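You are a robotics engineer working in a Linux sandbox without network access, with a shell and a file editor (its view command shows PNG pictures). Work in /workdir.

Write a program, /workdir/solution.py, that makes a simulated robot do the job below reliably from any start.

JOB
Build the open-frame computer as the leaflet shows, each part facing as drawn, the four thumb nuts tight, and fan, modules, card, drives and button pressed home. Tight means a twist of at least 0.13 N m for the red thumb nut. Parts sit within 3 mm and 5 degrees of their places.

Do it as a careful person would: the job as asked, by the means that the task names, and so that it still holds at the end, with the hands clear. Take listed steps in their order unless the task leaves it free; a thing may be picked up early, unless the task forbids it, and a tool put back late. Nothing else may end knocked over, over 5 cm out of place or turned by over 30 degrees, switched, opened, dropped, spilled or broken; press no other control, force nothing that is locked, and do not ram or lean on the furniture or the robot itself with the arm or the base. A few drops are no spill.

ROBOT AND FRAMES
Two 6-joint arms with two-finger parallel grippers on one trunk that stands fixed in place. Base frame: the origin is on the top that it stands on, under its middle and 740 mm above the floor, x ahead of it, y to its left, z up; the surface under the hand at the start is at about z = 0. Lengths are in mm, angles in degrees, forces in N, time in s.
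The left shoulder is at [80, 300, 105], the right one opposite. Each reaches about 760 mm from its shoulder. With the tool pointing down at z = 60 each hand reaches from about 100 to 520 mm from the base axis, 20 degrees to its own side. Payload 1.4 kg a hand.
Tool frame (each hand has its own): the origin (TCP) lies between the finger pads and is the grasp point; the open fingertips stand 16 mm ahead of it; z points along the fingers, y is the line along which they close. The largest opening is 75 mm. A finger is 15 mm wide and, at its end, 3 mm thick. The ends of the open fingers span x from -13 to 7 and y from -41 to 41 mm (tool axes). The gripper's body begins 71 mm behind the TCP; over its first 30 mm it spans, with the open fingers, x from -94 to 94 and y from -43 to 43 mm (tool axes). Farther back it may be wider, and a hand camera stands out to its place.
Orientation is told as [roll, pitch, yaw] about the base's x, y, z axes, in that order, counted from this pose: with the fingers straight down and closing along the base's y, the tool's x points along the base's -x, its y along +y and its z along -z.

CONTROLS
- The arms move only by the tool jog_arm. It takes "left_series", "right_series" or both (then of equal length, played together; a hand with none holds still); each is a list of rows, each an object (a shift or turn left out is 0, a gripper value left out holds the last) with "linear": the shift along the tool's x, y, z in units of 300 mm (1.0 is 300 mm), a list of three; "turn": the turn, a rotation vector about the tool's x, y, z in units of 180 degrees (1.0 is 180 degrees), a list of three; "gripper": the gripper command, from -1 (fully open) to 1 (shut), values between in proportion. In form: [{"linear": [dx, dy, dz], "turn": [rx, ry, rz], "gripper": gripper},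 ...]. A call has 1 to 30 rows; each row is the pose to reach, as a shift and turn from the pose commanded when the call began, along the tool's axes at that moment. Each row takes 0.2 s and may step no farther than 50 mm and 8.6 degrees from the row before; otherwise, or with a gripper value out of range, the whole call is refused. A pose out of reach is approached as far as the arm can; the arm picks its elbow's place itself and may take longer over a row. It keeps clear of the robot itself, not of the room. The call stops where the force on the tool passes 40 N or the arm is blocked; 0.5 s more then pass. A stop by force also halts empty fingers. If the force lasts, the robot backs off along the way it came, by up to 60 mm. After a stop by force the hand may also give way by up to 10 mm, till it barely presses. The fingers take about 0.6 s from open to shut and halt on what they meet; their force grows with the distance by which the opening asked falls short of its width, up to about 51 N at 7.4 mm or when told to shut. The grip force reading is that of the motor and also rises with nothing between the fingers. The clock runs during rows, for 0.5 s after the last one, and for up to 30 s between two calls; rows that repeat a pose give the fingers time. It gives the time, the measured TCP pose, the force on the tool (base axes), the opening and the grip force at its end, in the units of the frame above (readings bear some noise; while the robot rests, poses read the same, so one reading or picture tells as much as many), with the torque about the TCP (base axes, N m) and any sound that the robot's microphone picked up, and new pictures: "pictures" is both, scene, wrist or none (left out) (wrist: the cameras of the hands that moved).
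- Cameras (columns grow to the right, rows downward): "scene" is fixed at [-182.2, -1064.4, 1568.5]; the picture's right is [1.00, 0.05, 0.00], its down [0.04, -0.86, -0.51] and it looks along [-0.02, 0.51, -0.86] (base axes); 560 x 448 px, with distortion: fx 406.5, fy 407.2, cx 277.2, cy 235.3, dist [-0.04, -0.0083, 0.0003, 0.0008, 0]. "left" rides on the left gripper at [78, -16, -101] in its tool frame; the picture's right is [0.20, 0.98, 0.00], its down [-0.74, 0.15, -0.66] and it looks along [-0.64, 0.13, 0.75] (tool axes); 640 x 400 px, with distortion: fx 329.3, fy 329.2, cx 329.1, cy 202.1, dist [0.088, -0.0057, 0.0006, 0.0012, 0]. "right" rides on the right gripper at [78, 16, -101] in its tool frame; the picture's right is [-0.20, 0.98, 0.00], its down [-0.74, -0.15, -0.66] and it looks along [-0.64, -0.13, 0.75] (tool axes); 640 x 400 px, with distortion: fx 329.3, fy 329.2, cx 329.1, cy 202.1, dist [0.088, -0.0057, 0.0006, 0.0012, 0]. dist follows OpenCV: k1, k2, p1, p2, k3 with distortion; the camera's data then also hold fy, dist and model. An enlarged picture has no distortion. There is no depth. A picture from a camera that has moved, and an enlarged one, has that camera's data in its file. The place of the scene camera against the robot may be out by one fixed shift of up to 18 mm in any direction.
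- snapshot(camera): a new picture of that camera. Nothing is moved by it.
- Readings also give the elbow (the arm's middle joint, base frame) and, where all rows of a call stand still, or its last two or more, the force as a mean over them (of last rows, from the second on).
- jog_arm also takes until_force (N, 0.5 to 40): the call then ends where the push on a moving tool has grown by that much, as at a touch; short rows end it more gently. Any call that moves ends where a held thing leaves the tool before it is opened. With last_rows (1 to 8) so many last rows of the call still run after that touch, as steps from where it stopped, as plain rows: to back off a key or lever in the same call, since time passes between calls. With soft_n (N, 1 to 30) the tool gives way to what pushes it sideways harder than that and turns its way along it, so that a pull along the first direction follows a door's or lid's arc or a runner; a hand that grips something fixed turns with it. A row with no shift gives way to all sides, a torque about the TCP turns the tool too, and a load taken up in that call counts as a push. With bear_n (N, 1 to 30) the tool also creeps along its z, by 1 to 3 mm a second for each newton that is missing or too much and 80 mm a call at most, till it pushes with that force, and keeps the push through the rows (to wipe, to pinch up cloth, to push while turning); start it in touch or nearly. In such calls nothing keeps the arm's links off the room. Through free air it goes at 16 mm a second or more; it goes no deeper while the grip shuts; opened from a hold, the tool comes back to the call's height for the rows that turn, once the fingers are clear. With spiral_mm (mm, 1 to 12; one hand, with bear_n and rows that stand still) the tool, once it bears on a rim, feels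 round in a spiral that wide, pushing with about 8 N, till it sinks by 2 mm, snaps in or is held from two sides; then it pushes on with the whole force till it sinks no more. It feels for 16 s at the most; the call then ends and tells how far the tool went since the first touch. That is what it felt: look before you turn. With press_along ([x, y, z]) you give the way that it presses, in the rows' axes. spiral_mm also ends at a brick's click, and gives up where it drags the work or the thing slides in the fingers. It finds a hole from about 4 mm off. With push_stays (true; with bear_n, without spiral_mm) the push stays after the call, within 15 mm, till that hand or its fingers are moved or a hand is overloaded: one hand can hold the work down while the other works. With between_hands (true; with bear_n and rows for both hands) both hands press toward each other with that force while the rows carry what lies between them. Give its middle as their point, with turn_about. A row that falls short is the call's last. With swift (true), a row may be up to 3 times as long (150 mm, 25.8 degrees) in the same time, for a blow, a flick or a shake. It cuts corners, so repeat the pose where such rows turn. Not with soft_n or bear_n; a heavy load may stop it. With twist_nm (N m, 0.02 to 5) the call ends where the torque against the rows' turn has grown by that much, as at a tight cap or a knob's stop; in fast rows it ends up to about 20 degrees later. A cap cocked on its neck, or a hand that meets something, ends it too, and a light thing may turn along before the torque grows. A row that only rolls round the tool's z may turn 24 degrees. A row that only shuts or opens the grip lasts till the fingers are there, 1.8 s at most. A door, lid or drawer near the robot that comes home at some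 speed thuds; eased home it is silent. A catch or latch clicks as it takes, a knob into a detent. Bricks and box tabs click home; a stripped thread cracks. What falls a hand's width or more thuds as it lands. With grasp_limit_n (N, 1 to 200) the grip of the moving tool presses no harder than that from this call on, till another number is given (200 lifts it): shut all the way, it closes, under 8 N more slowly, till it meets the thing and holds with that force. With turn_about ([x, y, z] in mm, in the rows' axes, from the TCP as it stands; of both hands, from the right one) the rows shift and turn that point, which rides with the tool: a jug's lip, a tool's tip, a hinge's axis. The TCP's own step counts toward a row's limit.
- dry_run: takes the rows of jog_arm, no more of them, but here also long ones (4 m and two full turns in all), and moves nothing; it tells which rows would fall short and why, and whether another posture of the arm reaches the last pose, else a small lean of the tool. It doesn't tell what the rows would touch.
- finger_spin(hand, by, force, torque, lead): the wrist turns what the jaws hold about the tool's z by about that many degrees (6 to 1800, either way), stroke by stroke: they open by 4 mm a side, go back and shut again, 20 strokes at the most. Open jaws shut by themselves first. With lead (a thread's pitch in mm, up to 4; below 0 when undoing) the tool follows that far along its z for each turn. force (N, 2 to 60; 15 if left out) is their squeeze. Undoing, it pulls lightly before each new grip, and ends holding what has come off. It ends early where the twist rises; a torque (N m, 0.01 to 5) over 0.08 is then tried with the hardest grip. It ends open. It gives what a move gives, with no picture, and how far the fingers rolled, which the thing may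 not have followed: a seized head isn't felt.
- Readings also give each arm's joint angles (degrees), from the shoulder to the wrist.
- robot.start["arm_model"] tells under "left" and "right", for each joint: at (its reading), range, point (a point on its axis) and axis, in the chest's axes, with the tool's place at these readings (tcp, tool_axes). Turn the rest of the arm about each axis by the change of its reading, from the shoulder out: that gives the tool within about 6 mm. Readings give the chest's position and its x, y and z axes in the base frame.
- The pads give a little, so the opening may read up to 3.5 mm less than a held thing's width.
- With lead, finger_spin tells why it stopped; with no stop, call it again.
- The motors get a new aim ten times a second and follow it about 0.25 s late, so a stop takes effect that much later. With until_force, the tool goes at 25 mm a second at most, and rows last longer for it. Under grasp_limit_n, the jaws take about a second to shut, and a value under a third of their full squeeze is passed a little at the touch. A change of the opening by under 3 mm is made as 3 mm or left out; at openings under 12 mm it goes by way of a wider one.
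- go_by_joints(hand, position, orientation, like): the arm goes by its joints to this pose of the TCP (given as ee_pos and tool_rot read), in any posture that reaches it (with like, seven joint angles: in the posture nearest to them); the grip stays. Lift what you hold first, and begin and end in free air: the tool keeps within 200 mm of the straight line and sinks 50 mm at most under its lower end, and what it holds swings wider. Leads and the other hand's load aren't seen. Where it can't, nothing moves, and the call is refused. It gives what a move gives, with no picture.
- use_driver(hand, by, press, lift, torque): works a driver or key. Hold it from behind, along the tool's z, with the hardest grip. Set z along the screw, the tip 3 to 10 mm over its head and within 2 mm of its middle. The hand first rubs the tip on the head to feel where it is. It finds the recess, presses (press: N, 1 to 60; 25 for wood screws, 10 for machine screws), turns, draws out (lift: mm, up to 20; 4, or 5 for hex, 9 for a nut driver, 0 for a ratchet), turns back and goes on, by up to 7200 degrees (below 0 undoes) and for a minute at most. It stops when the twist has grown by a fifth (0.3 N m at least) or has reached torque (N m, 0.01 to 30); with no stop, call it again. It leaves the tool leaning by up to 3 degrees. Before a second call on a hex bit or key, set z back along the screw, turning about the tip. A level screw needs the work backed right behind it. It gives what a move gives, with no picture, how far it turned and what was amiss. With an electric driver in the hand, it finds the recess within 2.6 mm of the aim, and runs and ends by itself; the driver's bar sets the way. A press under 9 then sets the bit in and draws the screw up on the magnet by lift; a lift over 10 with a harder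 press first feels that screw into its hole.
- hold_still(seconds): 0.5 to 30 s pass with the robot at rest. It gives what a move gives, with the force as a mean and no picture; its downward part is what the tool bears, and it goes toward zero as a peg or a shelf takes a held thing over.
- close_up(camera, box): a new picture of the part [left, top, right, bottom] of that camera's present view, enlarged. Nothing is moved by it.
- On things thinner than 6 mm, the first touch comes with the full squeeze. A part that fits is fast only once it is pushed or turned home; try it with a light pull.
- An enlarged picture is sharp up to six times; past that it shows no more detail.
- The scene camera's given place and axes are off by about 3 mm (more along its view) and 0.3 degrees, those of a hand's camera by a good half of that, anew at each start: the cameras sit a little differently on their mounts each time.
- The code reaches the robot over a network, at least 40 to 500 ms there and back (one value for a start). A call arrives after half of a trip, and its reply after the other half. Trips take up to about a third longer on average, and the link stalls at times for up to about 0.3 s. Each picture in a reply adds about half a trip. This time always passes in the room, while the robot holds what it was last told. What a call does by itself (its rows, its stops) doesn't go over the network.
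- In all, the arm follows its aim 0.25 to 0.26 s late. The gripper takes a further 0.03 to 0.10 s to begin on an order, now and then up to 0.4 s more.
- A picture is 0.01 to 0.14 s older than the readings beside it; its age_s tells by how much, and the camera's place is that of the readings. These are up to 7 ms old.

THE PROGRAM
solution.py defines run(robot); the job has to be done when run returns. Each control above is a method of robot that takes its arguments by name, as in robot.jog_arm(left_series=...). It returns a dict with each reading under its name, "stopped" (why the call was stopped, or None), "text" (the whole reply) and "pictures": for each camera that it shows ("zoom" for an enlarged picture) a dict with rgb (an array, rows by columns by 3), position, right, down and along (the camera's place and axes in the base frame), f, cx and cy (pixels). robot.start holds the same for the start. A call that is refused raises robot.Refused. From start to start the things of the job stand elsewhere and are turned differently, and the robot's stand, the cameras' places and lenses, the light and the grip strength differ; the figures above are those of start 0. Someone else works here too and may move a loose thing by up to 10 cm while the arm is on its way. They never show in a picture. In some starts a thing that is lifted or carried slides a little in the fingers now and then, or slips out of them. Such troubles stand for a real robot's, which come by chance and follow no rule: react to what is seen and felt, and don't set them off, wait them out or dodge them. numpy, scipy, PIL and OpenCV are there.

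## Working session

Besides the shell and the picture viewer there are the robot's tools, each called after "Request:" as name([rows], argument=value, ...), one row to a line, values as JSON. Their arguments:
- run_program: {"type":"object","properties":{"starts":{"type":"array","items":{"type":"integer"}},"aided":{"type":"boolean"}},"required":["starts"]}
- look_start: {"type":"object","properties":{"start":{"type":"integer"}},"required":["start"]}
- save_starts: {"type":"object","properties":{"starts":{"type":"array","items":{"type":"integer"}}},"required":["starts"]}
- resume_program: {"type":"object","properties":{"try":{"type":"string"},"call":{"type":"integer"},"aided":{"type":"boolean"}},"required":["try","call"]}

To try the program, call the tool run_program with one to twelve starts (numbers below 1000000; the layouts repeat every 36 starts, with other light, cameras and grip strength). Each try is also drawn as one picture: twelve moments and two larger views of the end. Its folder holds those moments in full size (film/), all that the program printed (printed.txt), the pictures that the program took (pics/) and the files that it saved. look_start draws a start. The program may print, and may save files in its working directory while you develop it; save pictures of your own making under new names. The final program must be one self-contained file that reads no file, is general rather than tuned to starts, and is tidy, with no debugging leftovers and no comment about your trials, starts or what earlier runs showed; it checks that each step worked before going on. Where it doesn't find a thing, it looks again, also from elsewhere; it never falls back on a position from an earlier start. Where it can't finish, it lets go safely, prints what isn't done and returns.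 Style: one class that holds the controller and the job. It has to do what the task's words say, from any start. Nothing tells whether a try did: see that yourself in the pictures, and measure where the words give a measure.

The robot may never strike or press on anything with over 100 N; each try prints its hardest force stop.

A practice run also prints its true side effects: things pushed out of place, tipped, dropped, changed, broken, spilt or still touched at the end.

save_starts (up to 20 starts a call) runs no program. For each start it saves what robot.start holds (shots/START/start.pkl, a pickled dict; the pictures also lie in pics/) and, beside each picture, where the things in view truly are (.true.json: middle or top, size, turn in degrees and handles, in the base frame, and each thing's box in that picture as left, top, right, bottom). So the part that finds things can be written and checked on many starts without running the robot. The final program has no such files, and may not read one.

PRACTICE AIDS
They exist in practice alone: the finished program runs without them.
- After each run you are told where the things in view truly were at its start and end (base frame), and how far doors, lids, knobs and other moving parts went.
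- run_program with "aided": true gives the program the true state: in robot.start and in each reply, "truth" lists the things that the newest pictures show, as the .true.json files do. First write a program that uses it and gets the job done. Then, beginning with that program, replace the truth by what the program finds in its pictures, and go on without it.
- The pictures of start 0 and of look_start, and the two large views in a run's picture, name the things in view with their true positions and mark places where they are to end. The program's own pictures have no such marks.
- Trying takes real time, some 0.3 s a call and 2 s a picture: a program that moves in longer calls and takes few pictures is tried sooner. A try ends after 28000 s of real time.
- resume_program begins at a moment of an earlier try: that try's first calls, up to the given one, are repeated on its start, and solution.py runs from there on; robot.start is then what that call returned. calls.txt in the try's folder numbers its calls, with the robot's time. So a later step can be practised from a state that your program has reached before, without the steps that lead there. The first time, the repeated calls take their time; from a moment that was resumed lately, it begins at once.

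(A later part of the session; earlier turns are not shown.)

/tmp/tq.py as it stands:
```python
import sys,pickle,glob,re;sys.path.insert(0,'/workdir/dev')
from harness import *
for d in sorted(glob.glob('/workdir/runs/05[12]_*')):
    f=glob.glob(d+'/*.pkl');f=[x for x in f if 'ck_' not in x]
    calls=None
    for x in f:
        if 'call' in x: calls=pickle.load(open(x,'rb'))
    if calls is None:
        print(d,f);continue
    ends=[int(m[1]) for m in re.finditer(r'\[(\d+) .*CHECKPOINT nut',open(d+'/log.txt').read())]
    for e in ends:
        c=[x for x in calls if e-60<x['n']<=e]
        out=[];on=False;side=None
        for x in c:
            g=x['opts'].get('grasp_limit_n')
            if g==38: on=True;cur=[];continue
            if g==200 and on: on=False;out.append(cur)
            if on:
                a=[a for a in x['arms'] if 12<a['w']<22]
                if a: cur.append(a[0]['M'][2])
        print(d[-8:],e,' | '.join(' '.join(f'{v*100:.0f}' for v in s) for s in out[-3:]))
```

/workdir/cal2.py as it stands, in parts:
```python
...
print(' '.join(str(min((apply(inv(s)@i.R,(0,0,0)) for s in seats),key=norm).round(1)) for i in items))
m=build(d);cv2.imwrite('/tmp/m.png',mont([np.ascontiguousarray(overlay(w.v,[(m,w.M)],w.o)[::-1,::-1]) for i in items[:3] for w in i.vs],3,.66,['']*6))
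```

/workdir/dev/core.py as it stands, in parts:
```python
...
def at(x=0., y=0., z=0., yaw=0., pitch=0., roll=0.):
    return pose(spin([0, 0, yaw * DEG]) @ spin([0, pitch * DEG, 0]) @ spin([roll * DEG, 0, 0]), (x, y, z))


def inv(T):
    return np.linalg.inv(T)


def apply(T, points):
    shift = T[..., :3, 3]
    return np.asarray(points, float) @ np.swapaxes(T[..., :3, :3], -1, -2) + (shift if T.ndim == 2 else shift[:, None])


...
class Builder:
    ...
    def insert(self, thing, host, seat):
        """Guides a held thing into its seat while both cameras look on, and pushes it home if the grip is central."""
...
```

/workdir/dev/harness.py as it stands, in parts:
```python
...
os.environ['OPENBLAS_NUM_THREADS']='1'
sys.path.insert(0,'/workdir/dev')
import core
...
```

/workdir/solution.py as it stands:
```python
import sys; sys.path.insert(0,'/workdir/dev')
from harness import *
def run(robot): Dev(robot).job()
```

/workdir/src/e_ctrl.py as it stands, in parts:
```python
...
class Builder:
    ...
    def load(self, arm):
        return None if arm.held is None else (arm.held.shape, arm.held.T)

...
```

```bash
cd /workdir && sed -n 110,125p dev/harness.py | cut -c1-200; sed -i "s/if 'call' in x: calls=pickle.load(open(x,'rb'))/L=pickle.load(open(x,'rb'));calls=L['calls'] if isinstance(L,dict) else L[1]/" /tmp/tq.py && python /tmp/tq.py
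```

```text
    def job(s,last=99):
        try:
            if not s.things: s.begin();s.checkpoint('survey')
            for st in STEPS[getattr(s,'done',0):last]:
                if s.install(*st) is not None: break
            s.finish()
        except Exception:
            import traceback;traceback.print_exc(file=sys.stdout)
        finally: s.dump()
    def truth_of(s,kind): return [tpose(t)[1] for t in s.robot.truth or [] if t['name'] in NAMES and NAMES[t['name']][0]==kind]
    def dump(s):
        pickle.dump(dict(views=s.views,calls=s.calls,things=[(t.kind,s.where(t)) for t in s.things],errors=[a.errors for a in s.arms]),open('log.pkl','wb'))
        s.say('times',{k:round(v) for k,v in {**s.robot.t,**s.tm}.items()})
def load_view(r):
    rgb=cv2.imdecode(r['jpg'],1) if 'jpg' in r else cv2.imread(r['dir']+'/v/'+os.path.basename(r['file']) if 'dir' in r else r['file']);v=Record(rgb=rgb,f=r['f'],centre=r['centre'],valid=(np.unpackbit
    v.gripper=gripper_shape(r['width']);v.scene=[(v.gripper,inv(r['mount']))]+([(gripper_shape(r['other'][0]),inv(r['camera'])@r['other'][1])] if 'other' in r else [])+[(SHAPES[k],inv(r['camera'])@T) 
_start79 572 7 7 8 3 6 8 | 7 4 5 7 8 8 | 4 17 27 30
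_start79 719 4 5 6 4 8 3 | 7 7 6 7 7 28 | 23 36
_start79 972 3 11 5 7 8 4 | 7 6 7 5 10 47 | 34
_start79 1128 5 9 6 7 5 6 | 3 4 8 6 6 44 | 37
_start81 555 6 5 5 4 5 4 | 7 6 8 2 5 40 | 33
_start81 707 6 4 7 4 6 7 | 5 4 6 3 12 13 | 21 27 17 4 31
_start81 962 6 6 6 5 3 8 | 4 5 4 9 5 15 | 24 31
_start81 1103 6 3 3 4 8 7 | 6 6 7 8 4 38 | 44
_start82 617 5 2 5 4 10 6 | 9 5 6 4 6 10 | 4 13 19 24 33
_start82 775 6 6 9 8 1 3 | 12 4 9 6 6 14 | 22 27 36
_start82 1064 6 7 6 5 5 5 | 4 4 8 6 7 11 | 24 27 37
_start82 1263 9 4 6 10 9 5 | 7 5 5 7 3 26 | 29
_start84 576 8 8 7 4 3 2 | 6 7 9 6 5 17 | 20 31
_start84 727 5 9 7 10 6 5 | 7 1 5 4 7 12 | 27 32
_start84 1001 5 6 5 6 6 5 | 3 6 8 8 5 31 | 27 42
_start84 1149 4 6 3 7 8 3 | 7 6 3 4 6 12 | 11 25 27 32
_start85 578 8 4 4 5 5 2 | 6 6 5 5 7 19 | 19 8 18 31
_start85 748 8 9 5 9 7 2 | 7 4 9 12 9 44 | 29
_start85 1006 5 6 6 7 7 6 | 5 2 8 9 8 15 | 24 27 35
_start85 1243 6 8 7 2 4 4 | 2 6 2 6 6 34 | 30
_start86 597 4 7 4 4 5 4 | 9 3 9 8 4 39 | 33
_start86 738 4 2 4 1 6 6 | 8 7 4 5 6 16 | 27 34
_start86 970 8 4 8 6 10 3 | 7 6 3 4 5 41 | 37
_start86 1109 6 7 8 4 4 2 | 8 6 8 11 1 17 | 1 21 28 36
start125 583 9 9 9 8 10 7 | 7 9 11 6 6 29 | 26 36
start125 719 6 10 5 7 9 9 | 8 8 10 7 5 32 | 31
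start125 1002 5 6 7 9 7 6 | 9 9 6 7 7 13 | 15 22 28 33
start125 1150 7 9 5 7 8 7 | 7 3 7 9 6 39 | 36
start126 559 3 4 5 6 5 9 | 8 1 5 6 0 42 | 35
start126 703 6 5 5 3 5 7 | 7 14 4 9 6 27 | 26 34
start126 975 7 8 6 9 6 4 | 7 11 6 3 5 20 | 30
start126 1116 6 3 4 8 6 5 | 6 8 11 7 3 12 | 4 22 29
start127 615 6 6 8 6 3 8 | 7 7 5 6 6 16 | 15 23 25 36
start127 759 5 4 5 8 2 5 | 6 8 8 9 5 12 | 11 22 26 33
start127 1002 4 4 4 9 6 9 | 11 8 8 6 6 15 | 15 25 32
start127 1151 6 4 10 4 6 7 | 6 6 5 6 7 21 | 21 31
start130 602 6 5 5 11 10 10 | 4 7 8 5 7 12 | 17 22 25 33
start130 759 8 6 2 6 10 6 | 3 8 10 6 9 13 | 22 27 22 3 30
start130 1042 5 5 4 6 5 7 | 10 8 4 10 5 12 | 24 31
start130 1200 2 4 8 8 5 5 | 6 8 6 8 6 34 | 38
start131 562 5 5 6 6 4 4 | 7 10 7 9 4 8 | 14 22 30
start131 764 6 4 7 7 3 10 | 2 10 5 6 7 12 | 6 20 25 31
start131 1031 6 5 10 6 7 4 | 9 10 12 7 7 31 | 25 13 18 39
start131 1164 3 7 6 7 6 8 | 6 5 7 11 8 19 | 29
_start86 586 7 3 2 8 5 6 | 8 4 5 6 6 40 | 35
_start86 733 7 6 6 5 5 8 | 3 6 5 7 7 13 | 6 21 24 30
_start86 969 6 5 3 7 7 5 | 3 5 2 4 2 32 | 32
_start86 1110 9 8 7 5 4 3 | 8 7 5 7 11 17 | 25 40
```

```bash
cd /workdir && cp dev/final_solution.py solution.py && cp solution.py dev/fallback_053.py && python -c "import solution"
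```

```text
(no output)
```

Request:
run_program(starts=[111,112,113,119,123,141])

```text
start 111: the program ran to its end; ended at 2992 s after 1798 calls; force stops 0; side effects: none; picture: runs/053_start111/film.png
truly, at the start (base frame, mm): open frame middle [344.0, 149.0, 23.0], turned -96.0 degrees; green motherboard middle [304.0, 453.0, 36.0], turned -86.0 degrees; cpu chip middle [273.0, -98.0, 16.0], turned -90.0 degrees; heat sink middle [500.0, -249.0, 18.0], turned 39.0 degrees; red thumb nut middle [388.0, -125.0, 10.0], turned -69.0 degrees; heat sink fan middle [152.0, 670.0, 8.0], turned -136.0 degrees; ram module middle [457.0, 480.0, 21.0], turned -106.0 degrees; ram module middle [493.0, 469.0, 21.0], turned -106.0 degrees; graphics card middle [214.0, -358.0, 42.0], turned -65.0 degrees; solid-state drive middle [331.0, 602.0, 54.0], turned -92.0 degrees; solid-state drive middle [332.0, 642.0, 54.0], turned -92.0 degrees; start button middle [483.0, -77.0, 12.0], turned -94.0 degrees; drive stand middle [332.0, 622.0, 11.0], turned -92.0 degrees; card stand middle [217.0, -358.0, 8.0], turned -65.0 degrees; chip stand middle [273.0, -98.0, 7.0], turned -90.0 degrees; module stand middle [475.0, 474.0, 5.0], turned -106.0 degrees
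truly, at the end (base frame, mm): open frame middle [344.0, 149.0, 23.0], turned -96.0 degrees; green motherboard middle [350.0, 201.0, 48.0], turned -97.0 degrees; white spacer middle [416.0, 98.0, 24.0], turned 178.0 degrees; cpu chip middle [355.0, 178.0, 39.0], turned -97.0 degrees; heat sink middle [355.0, 178.0, 59.0], turned 83.0 degrees; red thumb nut middle [416.0, 98.0, 44.0], turned 154.0 degrees; red thumb nut middle [349.0, 123.0, 58.0], turned -72.0 degrees; heat sink fan middle [355.0, 178.0, 79.0], turned 173.0 degrees; ram module middle [287.0, 192.0, 51.0], turned -97.0 degrees; ram module middle [307.0, 189.0, 51.0], turned -96.0 degrees; graphics card middle [368.0, 267.0, 72.0], turned -96.0 degrees; solid-state drive middle [374.0, 52.0, 66.0], turned -96.0 degrees; solid-state drive middle [369.0, 11.0, 66.0], turned -96.0 degrees; motherboard rest middle [304.0, 453.0, 10.0], turned -86.0 degrees; card stand middle [217.0, -358.0, 8.0], turned -65.0 degrees; drive stand middle [332.0, 624.0, 11.0], turned -92.0 degrees
spacer: it is not where it was seen
fan: the fingers missed it
fan: it is not where it was seen
card: the fingers missed it
card: the fingers missed it
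The computer is built.

start 112: the program ran to its end; ended at 2658 s after 1674 calls; force stops 0; side effects: none; picture: runs/053_start112/film.png
truly, at the start (base frame, mm): open frame middle [260.0, 148.0, 23.0], turned -94.0 degrees; green motherboard middle [265.0, 454.0, 36.0], turned -92.0 degrees; cpu chip middle [223.0, -102.0, 16.0], turned -92.0 degrees; heat sink middle [470.0, -229.0, 18.0], turned -6.0 degrees; red thumb nut middle [426.0, 159.0, 10.0], turned 64.0 degrees; heat sink fan middle [519.0, 620.0, 8.0], turned -13.0 degrees; ram module middle [404.0, 440.0, 21.0], turned -87.0 degrees; ram module middle [441.0, 442.0, 21.0], turned -87.0 degrees; graphics card middle [349.0, -347.0, 42.0], turned -57.0 degrees; solid-state drive middle [238.0, 626.0, 54.0], turned -76.0 degrees; solid-state drive middle [228.0, 664.0, 54.0], turned -76.0 degrees; card stand middle [352.0, -346.0, 8.0], turned -57.0 degrees; module stand middle [423.0, 441.0, 5.0], turned -87.0 degrees; computer leaflet middle [569.0, 122.0, 133.0], turned -92.0 degrees; chip stand middle [223.0, -102.0, 7.0], turned -92.0 degrees; drive stand middle [233.0, 645.0, 11.0], turned -76.0 degrees
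truly, at the end (base frame, mm): open frame middle [259.0, 148.0, 23.0], turned -94.0 degrees; green motherboard middle [263.0, 200.0, 48.0], turned -94.0 degrees; heat sink middle [269.0, 176.0, 59.0], turned 86.0 degrees; red thumb nut middle [265.0, 122.0, 58.0], turned -128.0 degrees; red thumb nut middle [333.0, 101.0, 44.0], turned -83.0 degrees; heat sink fan middle [269.0, 176.0, 79.0], turned -95.0 degrees; ram module middle [200.0, 189.0, 51.0], turned -94.0 degrees; ram module middle [220.0, 187.0, 51.0], turned -94.0 degrees; graphics card middle [278.0, 268.0, 72.0], turned -94.0 degrees; solid-state drive middle [292.0, 52.0, 66.0], turned -94.0 degrees; solid-state drive middle [289.0, 12.0, 66.0], turned -94.0 degrees; motherboard rest middle [265.0, 454.0, 10.0], turned -92.0 degrees; card stand middle [353.0, -346.0, 8.0], turned -57.0 degrees; drive stand middle [233.0, 646.0, 11.0], turned -76.0 degrees; module stand middle [424.0, 442.0, 5.0], turned -87.0 degrees; chip stand middle [224.0, -101.0, 7.0], turned -92.0 degrees
chip: the fingers missed it
The computer is built.

start 113: the program ran to its end; ended at 3399 s after 1792 calls; force stops 0; side effects: none; picture: runs/053_start113/film.png
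truly, at the start (base frame, mm): open frame middle [333.0, -254.0, 23.0], turned -101.0 degrees; green motherboard middle [317.0, 60.0, 36.0], turned -89.0 degrees; white spacer middle [152.0, -536.0, 8.0], turned 118.0 degrees; heat sink middle [241.0, -526.0, 18.0], turned -69.0 degrees; red thumb nut middle [340.0, -614.0, 10.0], turned 7.0 degrees; red thumb nut middle [435.0, -616.0, 10.0], turned 17.0 degrees; red thumb nut middle [266.0, -642.0, 10.0], turned -66.0 degrees; ram module middle [435.0, 45.0, 21.0], turned -90.0 degrees; ram module middle [473.0, 45.0, 21.0], turned -90.0 degrees; graphics card middle [376.0, -772.0, 42.0], turned -107.0 degrees; solid-state drive middle [376.0, 224.0, 54.0], turned -90.0 degrees; solid-state drive middle [376.0, 264.0, 54.0], turned -90.0 degrees; start button middle [102.0, -640.0, 12.0], turned -147.0 degrees; drive stand middle [376.0, 244.0, 11.0], turned -90.0 degrees; module stand middle [454.0, 45.0, 5.0], turned -90.0 degrees; card stand middle [379.0, -774.0, 8.0], turned -107.0 degrees
truly, at the end (base frame, mm): open frame middle [332.0, -254.0, 23.0], turned -101.0 degrees; green motherboard middle [342.0, -203.0, 48.0], turned -101.0 degrees; white spacer middle [285.0, -96.0, 24.0], turned 101.0 degrees; white spacer middle [249.0, -280.0, 24.0], turned -175.0 degrees; heat sink middle [344.0, -227.0, 59.0], turned 79.0 degrees; red thumb nut middle [400.0, -310.0, 44.0], turned -38.0 degrees; red thumb nut middle [356.0, -172.0, 58.0], turned 30.0 degrees; red thumb nut middle [335.0, -280.0, 58.0], turned -57.0 degrees; red thumb nut middle [285.0, -96.0, 44.0], turned 72.0 degrees; heat sink fan middle [344.0, -227.0, 79.0], turned -102.0 degrees; ram module middle [278.0, -207.0, 51.0],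 turned -101.0 degrees; ram module middle [298.0, -211.0, 51.0], turned -101.0 degrees; graphics card middle [366.0, -138.0, 72.0], turned -101.0 degrees; solid-state drive middle [354.0, -353.0, 66.0], turned -101.0 degrees; solid-state drive middle [346.0, -392.0, 66.0], turned -101.0 degrees; start button middle [257.0, -354.0, 30.0], turned -87.0 degrees
nut: it is out of reach
button: it is not where it was seen
The computer is built.

start 119: the program ran to its end; ended at 3412 s after 1935 calls; force stops 0; side effects: none; picture: runs/053_start119/film.png
truly, at the start (base frame, mm): open frame middle [320.0, 222.0, 23.0], turned -3.0 degrees; green motherboard middle [306.0, 480.0, 36.0], turned -90.0 degrees; heat sink middle [258.0, -21.0, 18.0], turned 99.0 degrees; heat sink fan middle [250.0, 673.0, 8.0], turned 67.0 degrees; ram module middle [514.0, 465.0, 21.0], turned -54.0 degrees; ram module middle [545.0, 488.0, 21.0], turned -54.0 degrees; graphics card middle [346.0, -267.0, 42.0], turned -106.0 degrees; solid-state drive middle [419.0, 674.0, 54.0], turned -83.0 degrees; solid-state drive middle [415.0, 713.0, 54.0], turned -83.0 degrees; card stand middle [349.0, -269.0, 8.0], turned -106.0 degrees; module stand middle [529.0, 476.0, 5.0], turned -54.0 degrees; computer leaflet middle [628.0, 135.0, 133.0], turned -90.0 degrees; drive stand middle [417.0, 694.0, 11.0], turned -83.0 degrees
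truly, at the end (base frame, mm): open frame middle [320.0, 222.0, 23.0], turned -3.0 degrees; green motherboard middle [268.0, 224.0, 48.0], turned -3.0 degrees; white spacer middle [365.0, 297.0, 24.0], turned 109.0 degrees; cpu chip middle [291.0, 231.0, 39.0], turned -3.0 degrees; heat sink middle [290.0, 230.0, 59.0], turned 177.0 degrees; red thumb nut middle [345.0, 228.0, 58.0], turned 143.0 degrees; red thumb nut middle [366.0, 297.0, 44.0], turned -147.0 degrees; heat sink fan middle [290.0, 230.0, 79.0], turned -3.0 degrees; ram module middle [281.0, 161.0, 51.0], turned -3.0 degrees; ram module middle [282.0, 181.0, 51.0], turned -3.0 degrees; graphics card middle [199.0, 238.0, 72.0], turned -3.0 degrees; solid-state drive middle [415.0, 257.0, 66.0], turned -3.0 degrees; solid-state drive middle [454.0, 255.0, 66.0], turned -3.0 degrees; start button middle [430.0, 161.0, 30.0], turned -148.0 degrees; motherboard rest middle [306.0, 481.0, 10.0], turned -90.0 degrees; drive stand middle [416.0, 695.0, 11.0], turned -83.0 degrees
sink: it is not where it was seen
nut: no way to it
nut: no way to it
module: it is not where it was seen
button: the fingers missed it
button: the fingers missed it
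The computer is built.

start 123: the program ran to its end; ended at 3063 s after 1958 calls; force stops 0; side effects: none; picture: runs/053_start123/film.png
truly, at the start (base frame, mm): open frame middle [220.0, 209.0, 23.0], turned -89.0 degrees; green motherboard middle [180.0, 504.0, 36.0], turned -89.0 degrees; cpu chip middle [290.0, -28.0, 16.0], turned -90.0 degrees; heat sink middle [278.0, -182.0, 18.0], turned -71.0 degrees; red thumb nut middle [355.0, 233.0, 10.0], turned 91.0 degrees; red thumb nut middle [482.0, -96.0, 10.0], turned -173.0 degrees; heat sink fan middle [221.0, 782.0, 8.0], turned -164.0 degrees; ram module middle [335.0, 536.0, 21.0], turned -79.0 degrees; ram module middle [372.0, 543.0, 21.0], turned -79.0 degrees; graphics card middle [219.0, -326.0, 42.0], turned -89.0 degrees; solid-state drive middle [205.0, 653.0, 54.0], turned -82.0 degrees; solid-state drive middle [199.0, 692.0, 54.0], turned -82.0 degrees; start button middle [169.0, -39.0, 12.0], turned -142.0 degrees; computer leaflet middle [516.0, 166.0, 133.0], turned -89.0 degrees; card stand middle [222.0, -328.0, 8.0], turned -89.0 degrees; module stand middle [353.0, 540.0, 5.0], turned -79.0 degrees
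truly, at the end (base frame, mm): open frame middle [221.0, 209.0, 23.0], turned -90.0 degrees; green motherboard middle [220.0, 261.0, 48.0], turned -90.0 degrees; white spacer middle [297.0, 167.0, 24.0], turned -64.0 degrees; white spacer middle [296.0, 356.0, 24.0], turned -178.0 degrees; white spacer middle [144.0, 165.0, 24.0], turned -20.0 degrees; heat sink middle [227.0, 239.0, 59.0], turned -90.0 degrees; red thumb nut middle [228.0, 184.0, 58.0], turned 150.0 degrees; red thumb nut middle [298.0, 167.0, 44.0], turned -60.0 degrees; heat sink fan middle [227.0, 239.0, 79.0], turned 0.0 degrees; ram module middle [158.0, 244.0, 51.0], turned -89.0 degrees; ram module middle [178.0, 245.0, 51.0], turned -90.0 degrees; graphics card middle [230.0, 330.0, 72.0], turned -89.0 degrees; solid-state drive middle [261.0, 116.0, 66.0], turned -90.0 degrees; solid-state drive middle [262.0, 76.0, 66.0], turned -90.0 degrees; start button middle [166.0, 95.0, 30.0], turned -134.0 degrees; motherboard rest middle [180.0, 504.0, 10.0], turned -89.0 degrees
fan: it slipped out of the fingers
The computer is built.

start 141: the program ran to its end; ended at 2585 s after 1705 calls; force stops 0; side effects: none; picture: runs/053_start141/film.png
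truly, at the start (base frame, mm): open frame middle [283.0, 89.0, 23.0], turned -88.0 degrees; green motherboard middle [227.0, 397.0, 36.0], turned -79.0 degrees; white spacer middle [418.0, -207.0, 8.0], turned -140.0 degrees; white spacer middle [429.0, -129.0, 8.0], turned -120.0 degrees; cpu chip middle [256.0, -160.0, 16.0], turned -109.0 degrees; heat sink middle [290.0, -320.0, 18.0], turned 9.0 degrees; red thumb nut middle [404.0, -416.0, 10.0], turned 155.0 degrees; heat sink fan middle [388.0, 539.0, 8.0], turned -26.0 degrees; ram module middle [386.0, 352.0, 21.0], turned -86.0 degrees; ram module middle [424.0, 355.0, 21.0], turned -86.0 degrees; graphics card middle [178.0, -418.0, 42.0], turned -89.0 degrees; solid-state drive middle [218.0, 590.0, 54.0], turned -116.0 degrees; module stand middle [405.0, 354.0, 5.0], turned -86.0 degrees; computer leaflet middle [561.0, 148.0, 133.0], turned -89.0 degrees; card stand middle [181.0, -419.0, 8.0], turned -89.0 degrees; drive stand middle [226.0, 608.0, 11.0], turned -116.0 degrees
truly, at the end (base frame, mm): open frame middle [282.0, 89.0, 23.0], turned -88.0 degrees; green motherboard middle [280.0, 141.0, 48.0], turned -88.0 degrees; white spacer middle [360.0, 50.0, 24.0], turned -174.0 degrees; heat sink middle [289.0, 119.0, 59.0], turned 92.0 degrees; red thumb nut middle [361.0, 50.0, 44.0], turned -172.0 degrees; red thumb nut middle [291.0, 65.0, 58.0], turned -105.0 degrees; heat sink fan middle [289.0, 119.0, 79.0], turned -88.0 degrees; ram module middle [219.0, 123.0, 51.0], turned -88.0 degrees; ram module middle [239.0, 124.0, 51.0], turned -88.0 degrees; graphics card middle [289.0, 211.0, 72.0], turned -88.0 degrees; solid-state drive middle [325.0, -3.0, 66.0], turned -88.0 degrees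; solid-state drive middle [327.0, -43.0, 66.0], turned -88.0 degrees; card stand middle [181.0, -419.0, 8.0], turned -89.0 degrees; motherboard rest middle [227.0, 397.0, 10.0], turned -79.0 degrees; module stand middle [405.0, 354.0, 5.0], turned -86.0 degrees; chip stand middle [257.0, -160.0, 7.0], turned -109.0 degrees
nut: no way to it
The computer is built.
```

View /workdir/runs/053_start111/film.png

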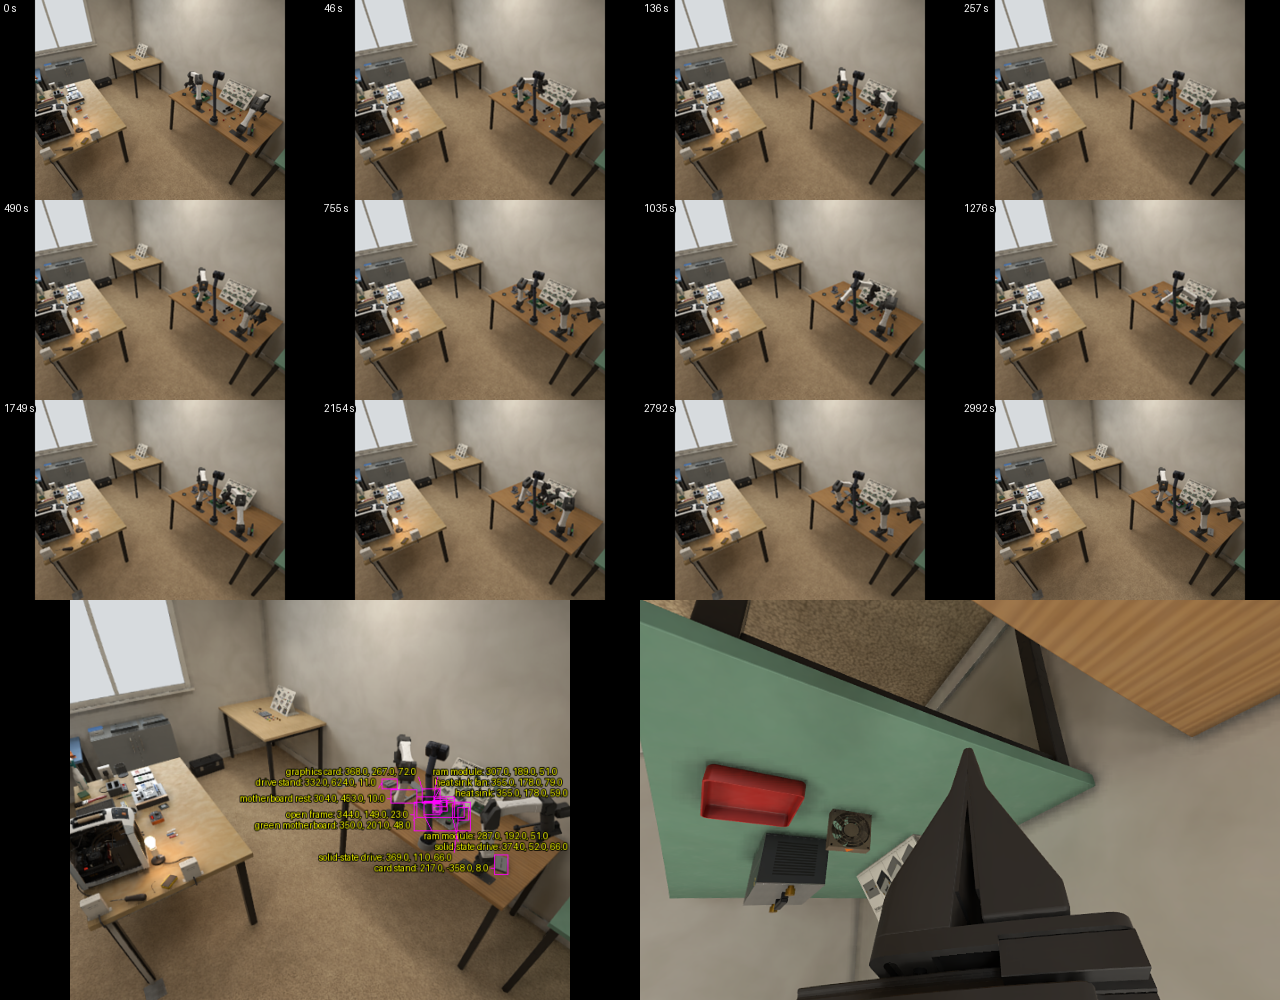

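```bash
cd /workdir; cat near.py; ls runs/053_start111/pics | wc -l; ls runs/053_start111/film; du -sh runs; df -h . | tail -1
```

```text
"""near.py RUN x y z rad : lists pictures of a run whose middle ray passes near a point"""
import sys,glob,json,numpy as np
d=glob.glob('/workdir/runs/'+sys.argv[1]+'*')[0];p=np.array(sys.argv[2:5],float);rad=float(sys.argv[5]);out=[]
for f in sorted(glob.glob(d+'/pics/*zoom.json'),key=lambda f:int(f.split('/')[-1].split('_')[0])):
    j=json.load(open(f));r=np.array(j['right'])*(320-j['cx'])/j['f']+np.array(j['down'])*(200-j['cy'])/j['f']+j['along'];r/=np.linalg.norm(r);v=p-j['position']
    if np.linalg.norm(v-r*(v@r))<rad and 0<v@r<330: out.append(f.split('/')[-1].split('_')[0])
print(' '.join(out))
1026
00_0s.png
01_46s.png
02_136s.png
03_257s.png
04_490s.png
05_755s.png
06_1035s.png
07_1276s.png
08_1749s.png
09_2154s.png
10_2792s.png
11_2992s.png
20G	runs
/dev/vda        252G   22G   60G  27% /
```

```bash
cd /workdir && cat runs/053_start111/printed.txt | head; cat > lastpics.py <<'E'
"""lastpics.py PREFIX: the last wide hand-camera pictures of each run"""
import sys,glob,json,cv2,numpy as np
rows=[]
for d in sorted(glob.glob('/workdir/runs/'+sys.argv[1]+'*')):
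    f=sorted([x for x in glob.glob(d+'/pics/*.png') if 'zoom' not in x and 'scene' not in x],key=lambda f:int(f.split('/')[-1].split('_')[0]))[-2:]
    im=[cv2.imread(x)[::-1,::-1].copy() for x in f]
    for i in im: cv2.putText(i,d.split('start')[1],(5,25),0,.8,(0,255,255),2)
    rows.append(np.hstack(im))
rows+= [rows[0]*0]*(len(rows)%2)
M=np.vstack([np.hstack(rows[i:i+2]) for i in range(0,len(rows),2)])
cv2.imwrite('/tmp/m.png',cv2.resize((255*(M/255)**.8).astype(np.uint8),None,fx=.7,fy=.7,interpolation=cv2.INTER_AREA))
E
python lastpics.py 053
```

```text
spacer: it is not where it was seen
fan: the fingers missed it
fan: it is not where it was seen
card: the fingers missed it
card: the fingers missed it
The computer is built.
```

View /tmp/m.png

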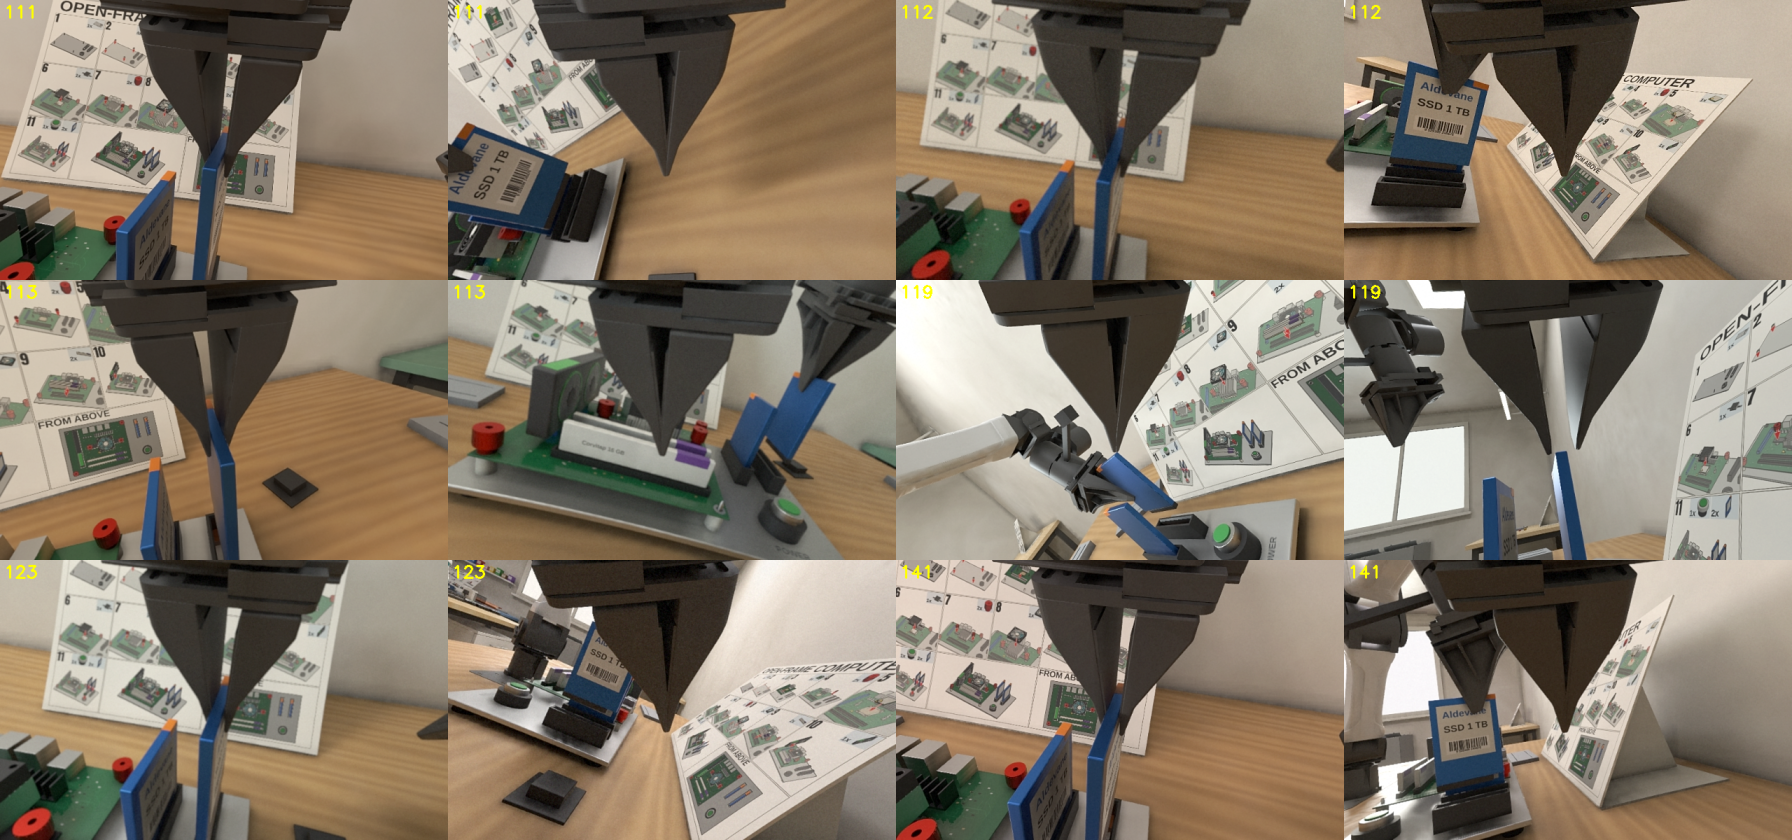

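```bash
cd /workdir; sed -n 76,100p dev/harness.py | cut -c1-260; ls runs | sed 's/_start.*//' | uniq -c | tail -20 | tr '\n' ' '; ls shots | wc -l
```

```text
            for t in s.all_of('card'): t.T=t.T@at(y=2.9)
        for a in s.arms: a.__dict__.setdefault('woods',[]);a.drift=slice(a.states.stop-6,a.states.stop)
        return s
    def take(s,arm,point=None,size=60.):
        v=super().take(arm,point,size);v.no=len(s.views);v.truth=s.robot.truth
        os.makedirs('v',exist_ok=True);name=os.path.abspath(f'v/{v.no}.'+('png' if point is None and not getattr(s,'done',0) else 'jpg'));cv2.imwrite(name,v.rgb,[] if name[-3:]=='png' else [cv2.IMWRITE_JPEG_QUALITY,93,cv2.IMWRITE_JPEG_SAMPLING_FACTOR,cv2.IMWRI
        s.views.append(dict(file=name,f=v.f,centre=v.centre,valid=cv2.imencode('.png',v.valid.astype(np.uint8))[1],arm=arm.name,width=arm.width,mount=arm.mount,read=arm.read,cmd=arm.cmd,up=v.up,call=s.robot.n,truth=v.truth,fits=[],
            camera=s.tool(arm)@arm.mount,other=(s.partner(arm).width,s.tool(s.partner(arm))),things=[(t.kind,s.where(t)) for t in s.things]))
        return v
    def measure(s,view,thing,*a,**k):
        t=time.time();prior=inv(s.tool(view.arm)@view.arm.mount)@s.where(thing);f=super().measure(view,thing,*a,**k);s.tm['fit']=s.tm.get('fit',0)+time.time()-t
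        r=s.views[view.no];r['camera']=s.tool(view.arm)@view.arm.mount;r['things']=[(t.kind,s.where(t)) for t in s.things]
        if f is not None:
            r['fits'].append((thing.kind,f.M,float(f.score),bool(f.good),prior))
            if s.verbose>1 or (s.verbose and not f.good): print(f'    v{view.no} {thing.kind} score {f.score:.2f} n {f.count:.0f} step',dd(f.step),'' if f.good else 'BAD')
        return f
    def route(s,*a,**k):
        t=time.time();p=super().route(*a,**k);s.tm['route']=s.tm.get('route',0)+time.time()-t
        if p is None: s.say('NO ROUTE',a[0].name,s.joints(a[0]),a[1])
        return p
    def discover(s,view,*a,**k):
        if not s.cheat: return super().discover(view,*a,**k)
        for t in view.truth or []:
            if t['name'] not in NAMES: continue
            k,T=tpose(t)
      1 035      12 036       1 037      12 038       1 039       2 040       6 041       6 042       2 043       2 044       6 045       1 046       2 047       6 048       2 049       6 050       6 051       6 052       6 053       1 rep 38
```

```bash
cd /workdir && cat > /tmp/leaf.py <<'E'
import sys,pickle,glob;sys.path.insert(0,'/workdir/dev')
from harness import *
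seen={}
for d in sorted(glob.glob('/workdir/runs/0[345]*_start*'),reverse=True):
    n=int(d.split('start')[1])%36
    if n in seen or not os.path.exists(d+'/log.pkl') or d.split('/')[-1]<'036': continue
    try: L=pickle.load(open(d+'/log.pkl','rb'))
    except Exception: continue
    lf=[T for k,T in L['things'] if k=='leaflet']
    if not lf: continue
    P=lf[0]@at(0,-96,0,roll=-27)
    C=np.array([(20,-6,115),(215,-6,115),(215,-6,0),(20,-6,0)],float)
    best=None
    for r in L['views']:
        if r['f']>500 or 'file' not in r: continue
        X=apply(inv(r['camera'])@P,C);u=r['f']*X[:,:2]/X[:,2:]+r['centre']
        if X[:,2].min()<50 or u.min()<10 or u[:,0].max()>660 or u[:,1].max()>420: continue
        a=abs(cv2.contourArea(u.astype(np.float32)))*(1-.8*(cv2.pointPolygonTest(u.astype(np.float32),(350,270),True)>-35))
        if best is None or a>best[0]: best=a,r,u
    if best is None: continue
    f=d+'/v/'+os.path.basename(best[1]['file'])
    if not os.path.exists(f): continue
    im=cv2.imread(f)[...,::-1];H=cv2.getPerspectiveTransform(best[2].astype(np.float32),np.float32([(0,0),(290,0),(290,170),(0,170)]))
    o=cv2.warpPerspective(im,H,(290,170));cv2.putText(o,str(n),(3,18),0,.6,(0,0,255),2);seen[n]=o
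ims=[seen[k] for k in sorted(seen)];print(sorted(seen));ims+=[ims[0]*0]*(-len(ims)%6)
cv2.imwrite('/tmp/m.png',np.vstack([np.hstack(ims[i:i+6]) for i in range(0,len(ims),6)]))
E
python /tmp/leaf.py
```

```text
[0, 1, 2, 3, 4, 5, 6, 7, 8, 9, 10, 11, 12, 13, 14, 15, 16, 17, 18, 19, 20, 21, 22, 23, 24, 25, 26, 27, 28, 29, 30, 31, 32, 33, 34, 35]
```

View /tmp/m.png

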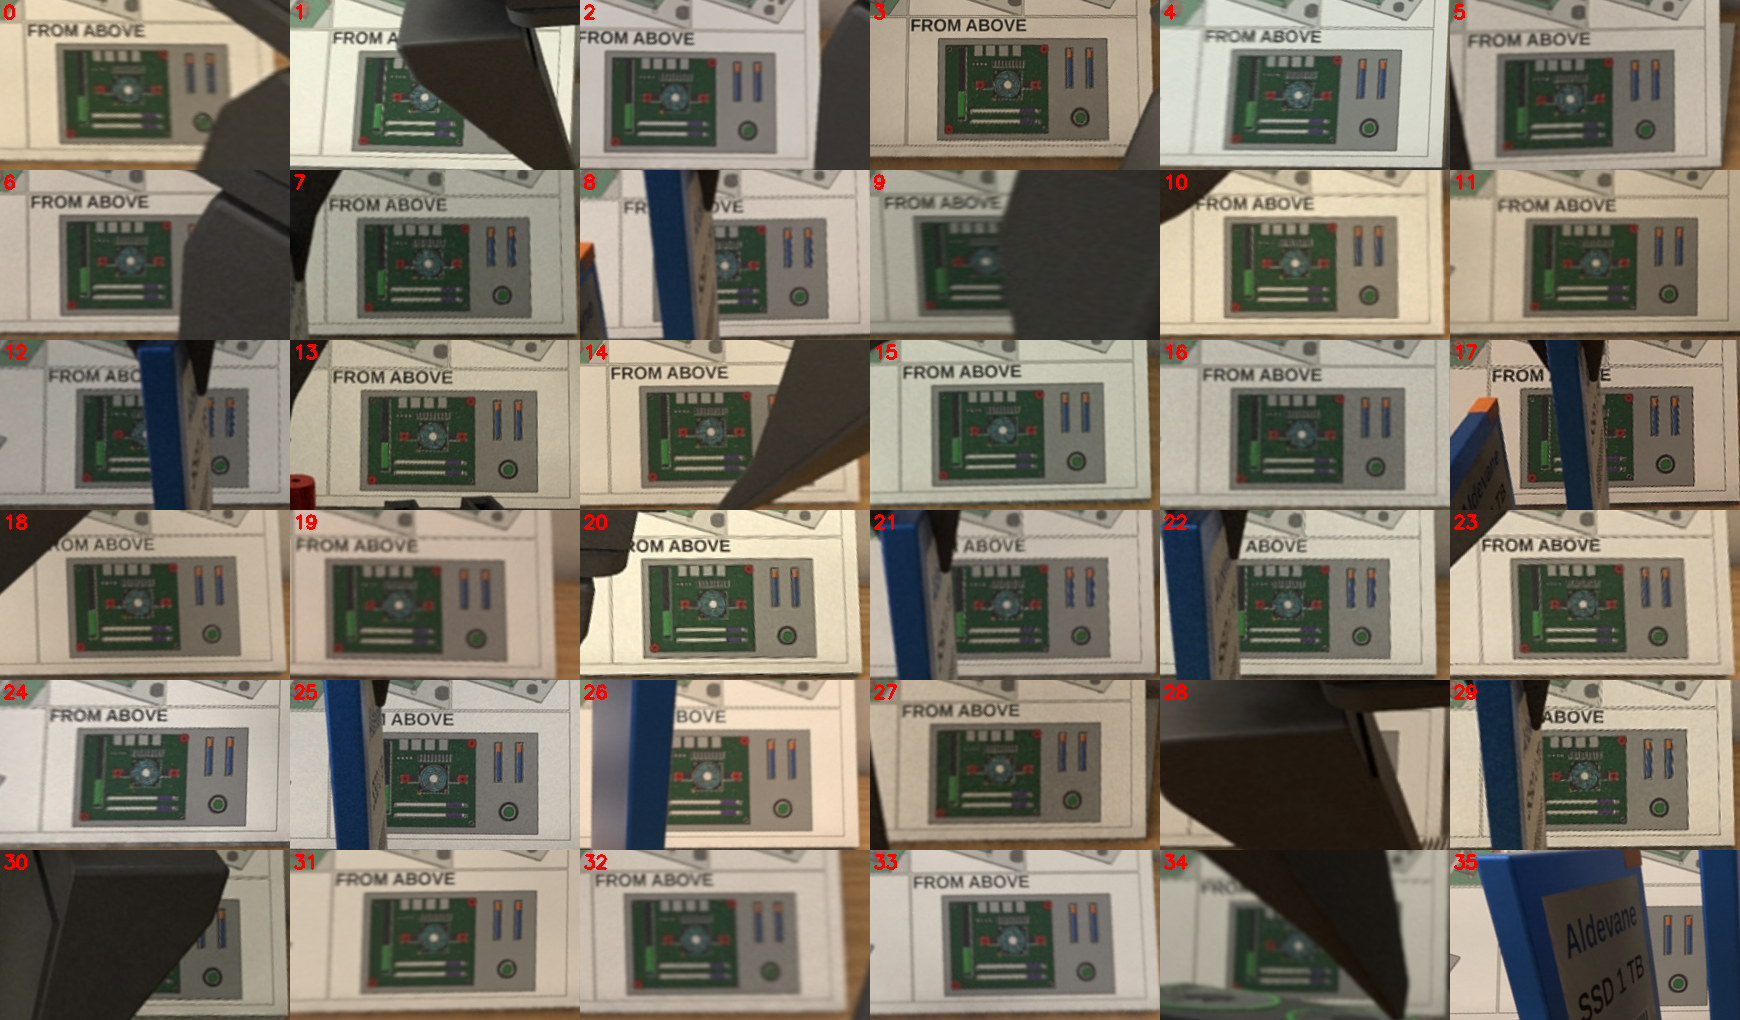

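```bash
cd /workdir; echo fan; python near.py 053_start111 152 670 8 40; echo card; python near.py 053_start111 214 -358 42 40; echo chip; python near.py 053_start112 223 -102 16 30; echo fan123; python near.py 053_start123 221 782 8 40;python near.py 053_start123 227 239 79 25; ls runs/053_start111/pics | sed -n '600,604p'; grep -c . runs/053_start111/calls.txt; grep -n "" runs/053_start111/calls.txt | sed -n 1200,1203p
```

```text
fan
1255 1257 1261 1272 1273
card
1489 1491 1493 1497 1498
chip
799 801 805 830 832 836 843
fan123
1424 1426 1429 1432
988 989 991 992 998 999 1001 1002 1004 1005 1011 1012 1015 1016 1019 1020 1053 1054 1056 1057 1062 1063 1068 1069 1074 1075 1081 1082 1085 1086 1089 1090 1316 1318 1321 1475 1476 1478 1479 1484 1485 1490 1491 1496 1497 1503 1504 1507 1508 1512 1513 1515 1516 1521 1522 1527 1528 1533 1534 1540 1541 1544 1545 1548 1549 1558 1560 1562 1569
219_zoom.png
225_zoom.json
225_zoom.png
226_zoom.json
226_zoom.png
1798
1200:1200 2025.4 s jog_arm
1201:1201 2026.3 s go_by_joints
1202:1202 2026.6 s dry_run
1203:1203 2032.2 s jog_arm
```

```bash
cd /workdir && cat > rng.py <<'E'
"""rng.py RUN cols scale lo-hi ... : montage of a run's pictures by call number"""
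import sys,glob,cv2,numpy as np
d=glob.glob('/workdir/runs/'+sys.argv[1]+'*')[0];c=int(sys.argv[2]);s=float(sys.argv[3]);R=[list(map(int,a.split('-'))) for a in sys.argv[4:]]
F=sorted((int(f.split('/')[-1].split('_')[0]),f) for f in glob.glob(d+'/pics/*.png'));ims=[]
for n,f in F:
    if any(r[0]<=n<=r[-1] for r in R):
        i=cv2.resize(cv2.imread(f)[::-1,::-1],(int(640*s),int(400*s)),interpolation=cv2.INTER_AREA);i=(255*(i/255)**.75).astype(np.uint8);cv2.putText(i,str(n),(3,16),0,.55,(0,255,255),2);ims.append(i)
ims+=[ims[0]*0]*(-len(ims)%c);cv2.imwrite('/tmp/m.png',np.vstack([np.hstack(ims[i:i+c]) for i in range(0,len(ims),c)]))
E
python rng.py 053_start111 6 .45 1254-1312 1488-1560
```

```text
(no output)
```

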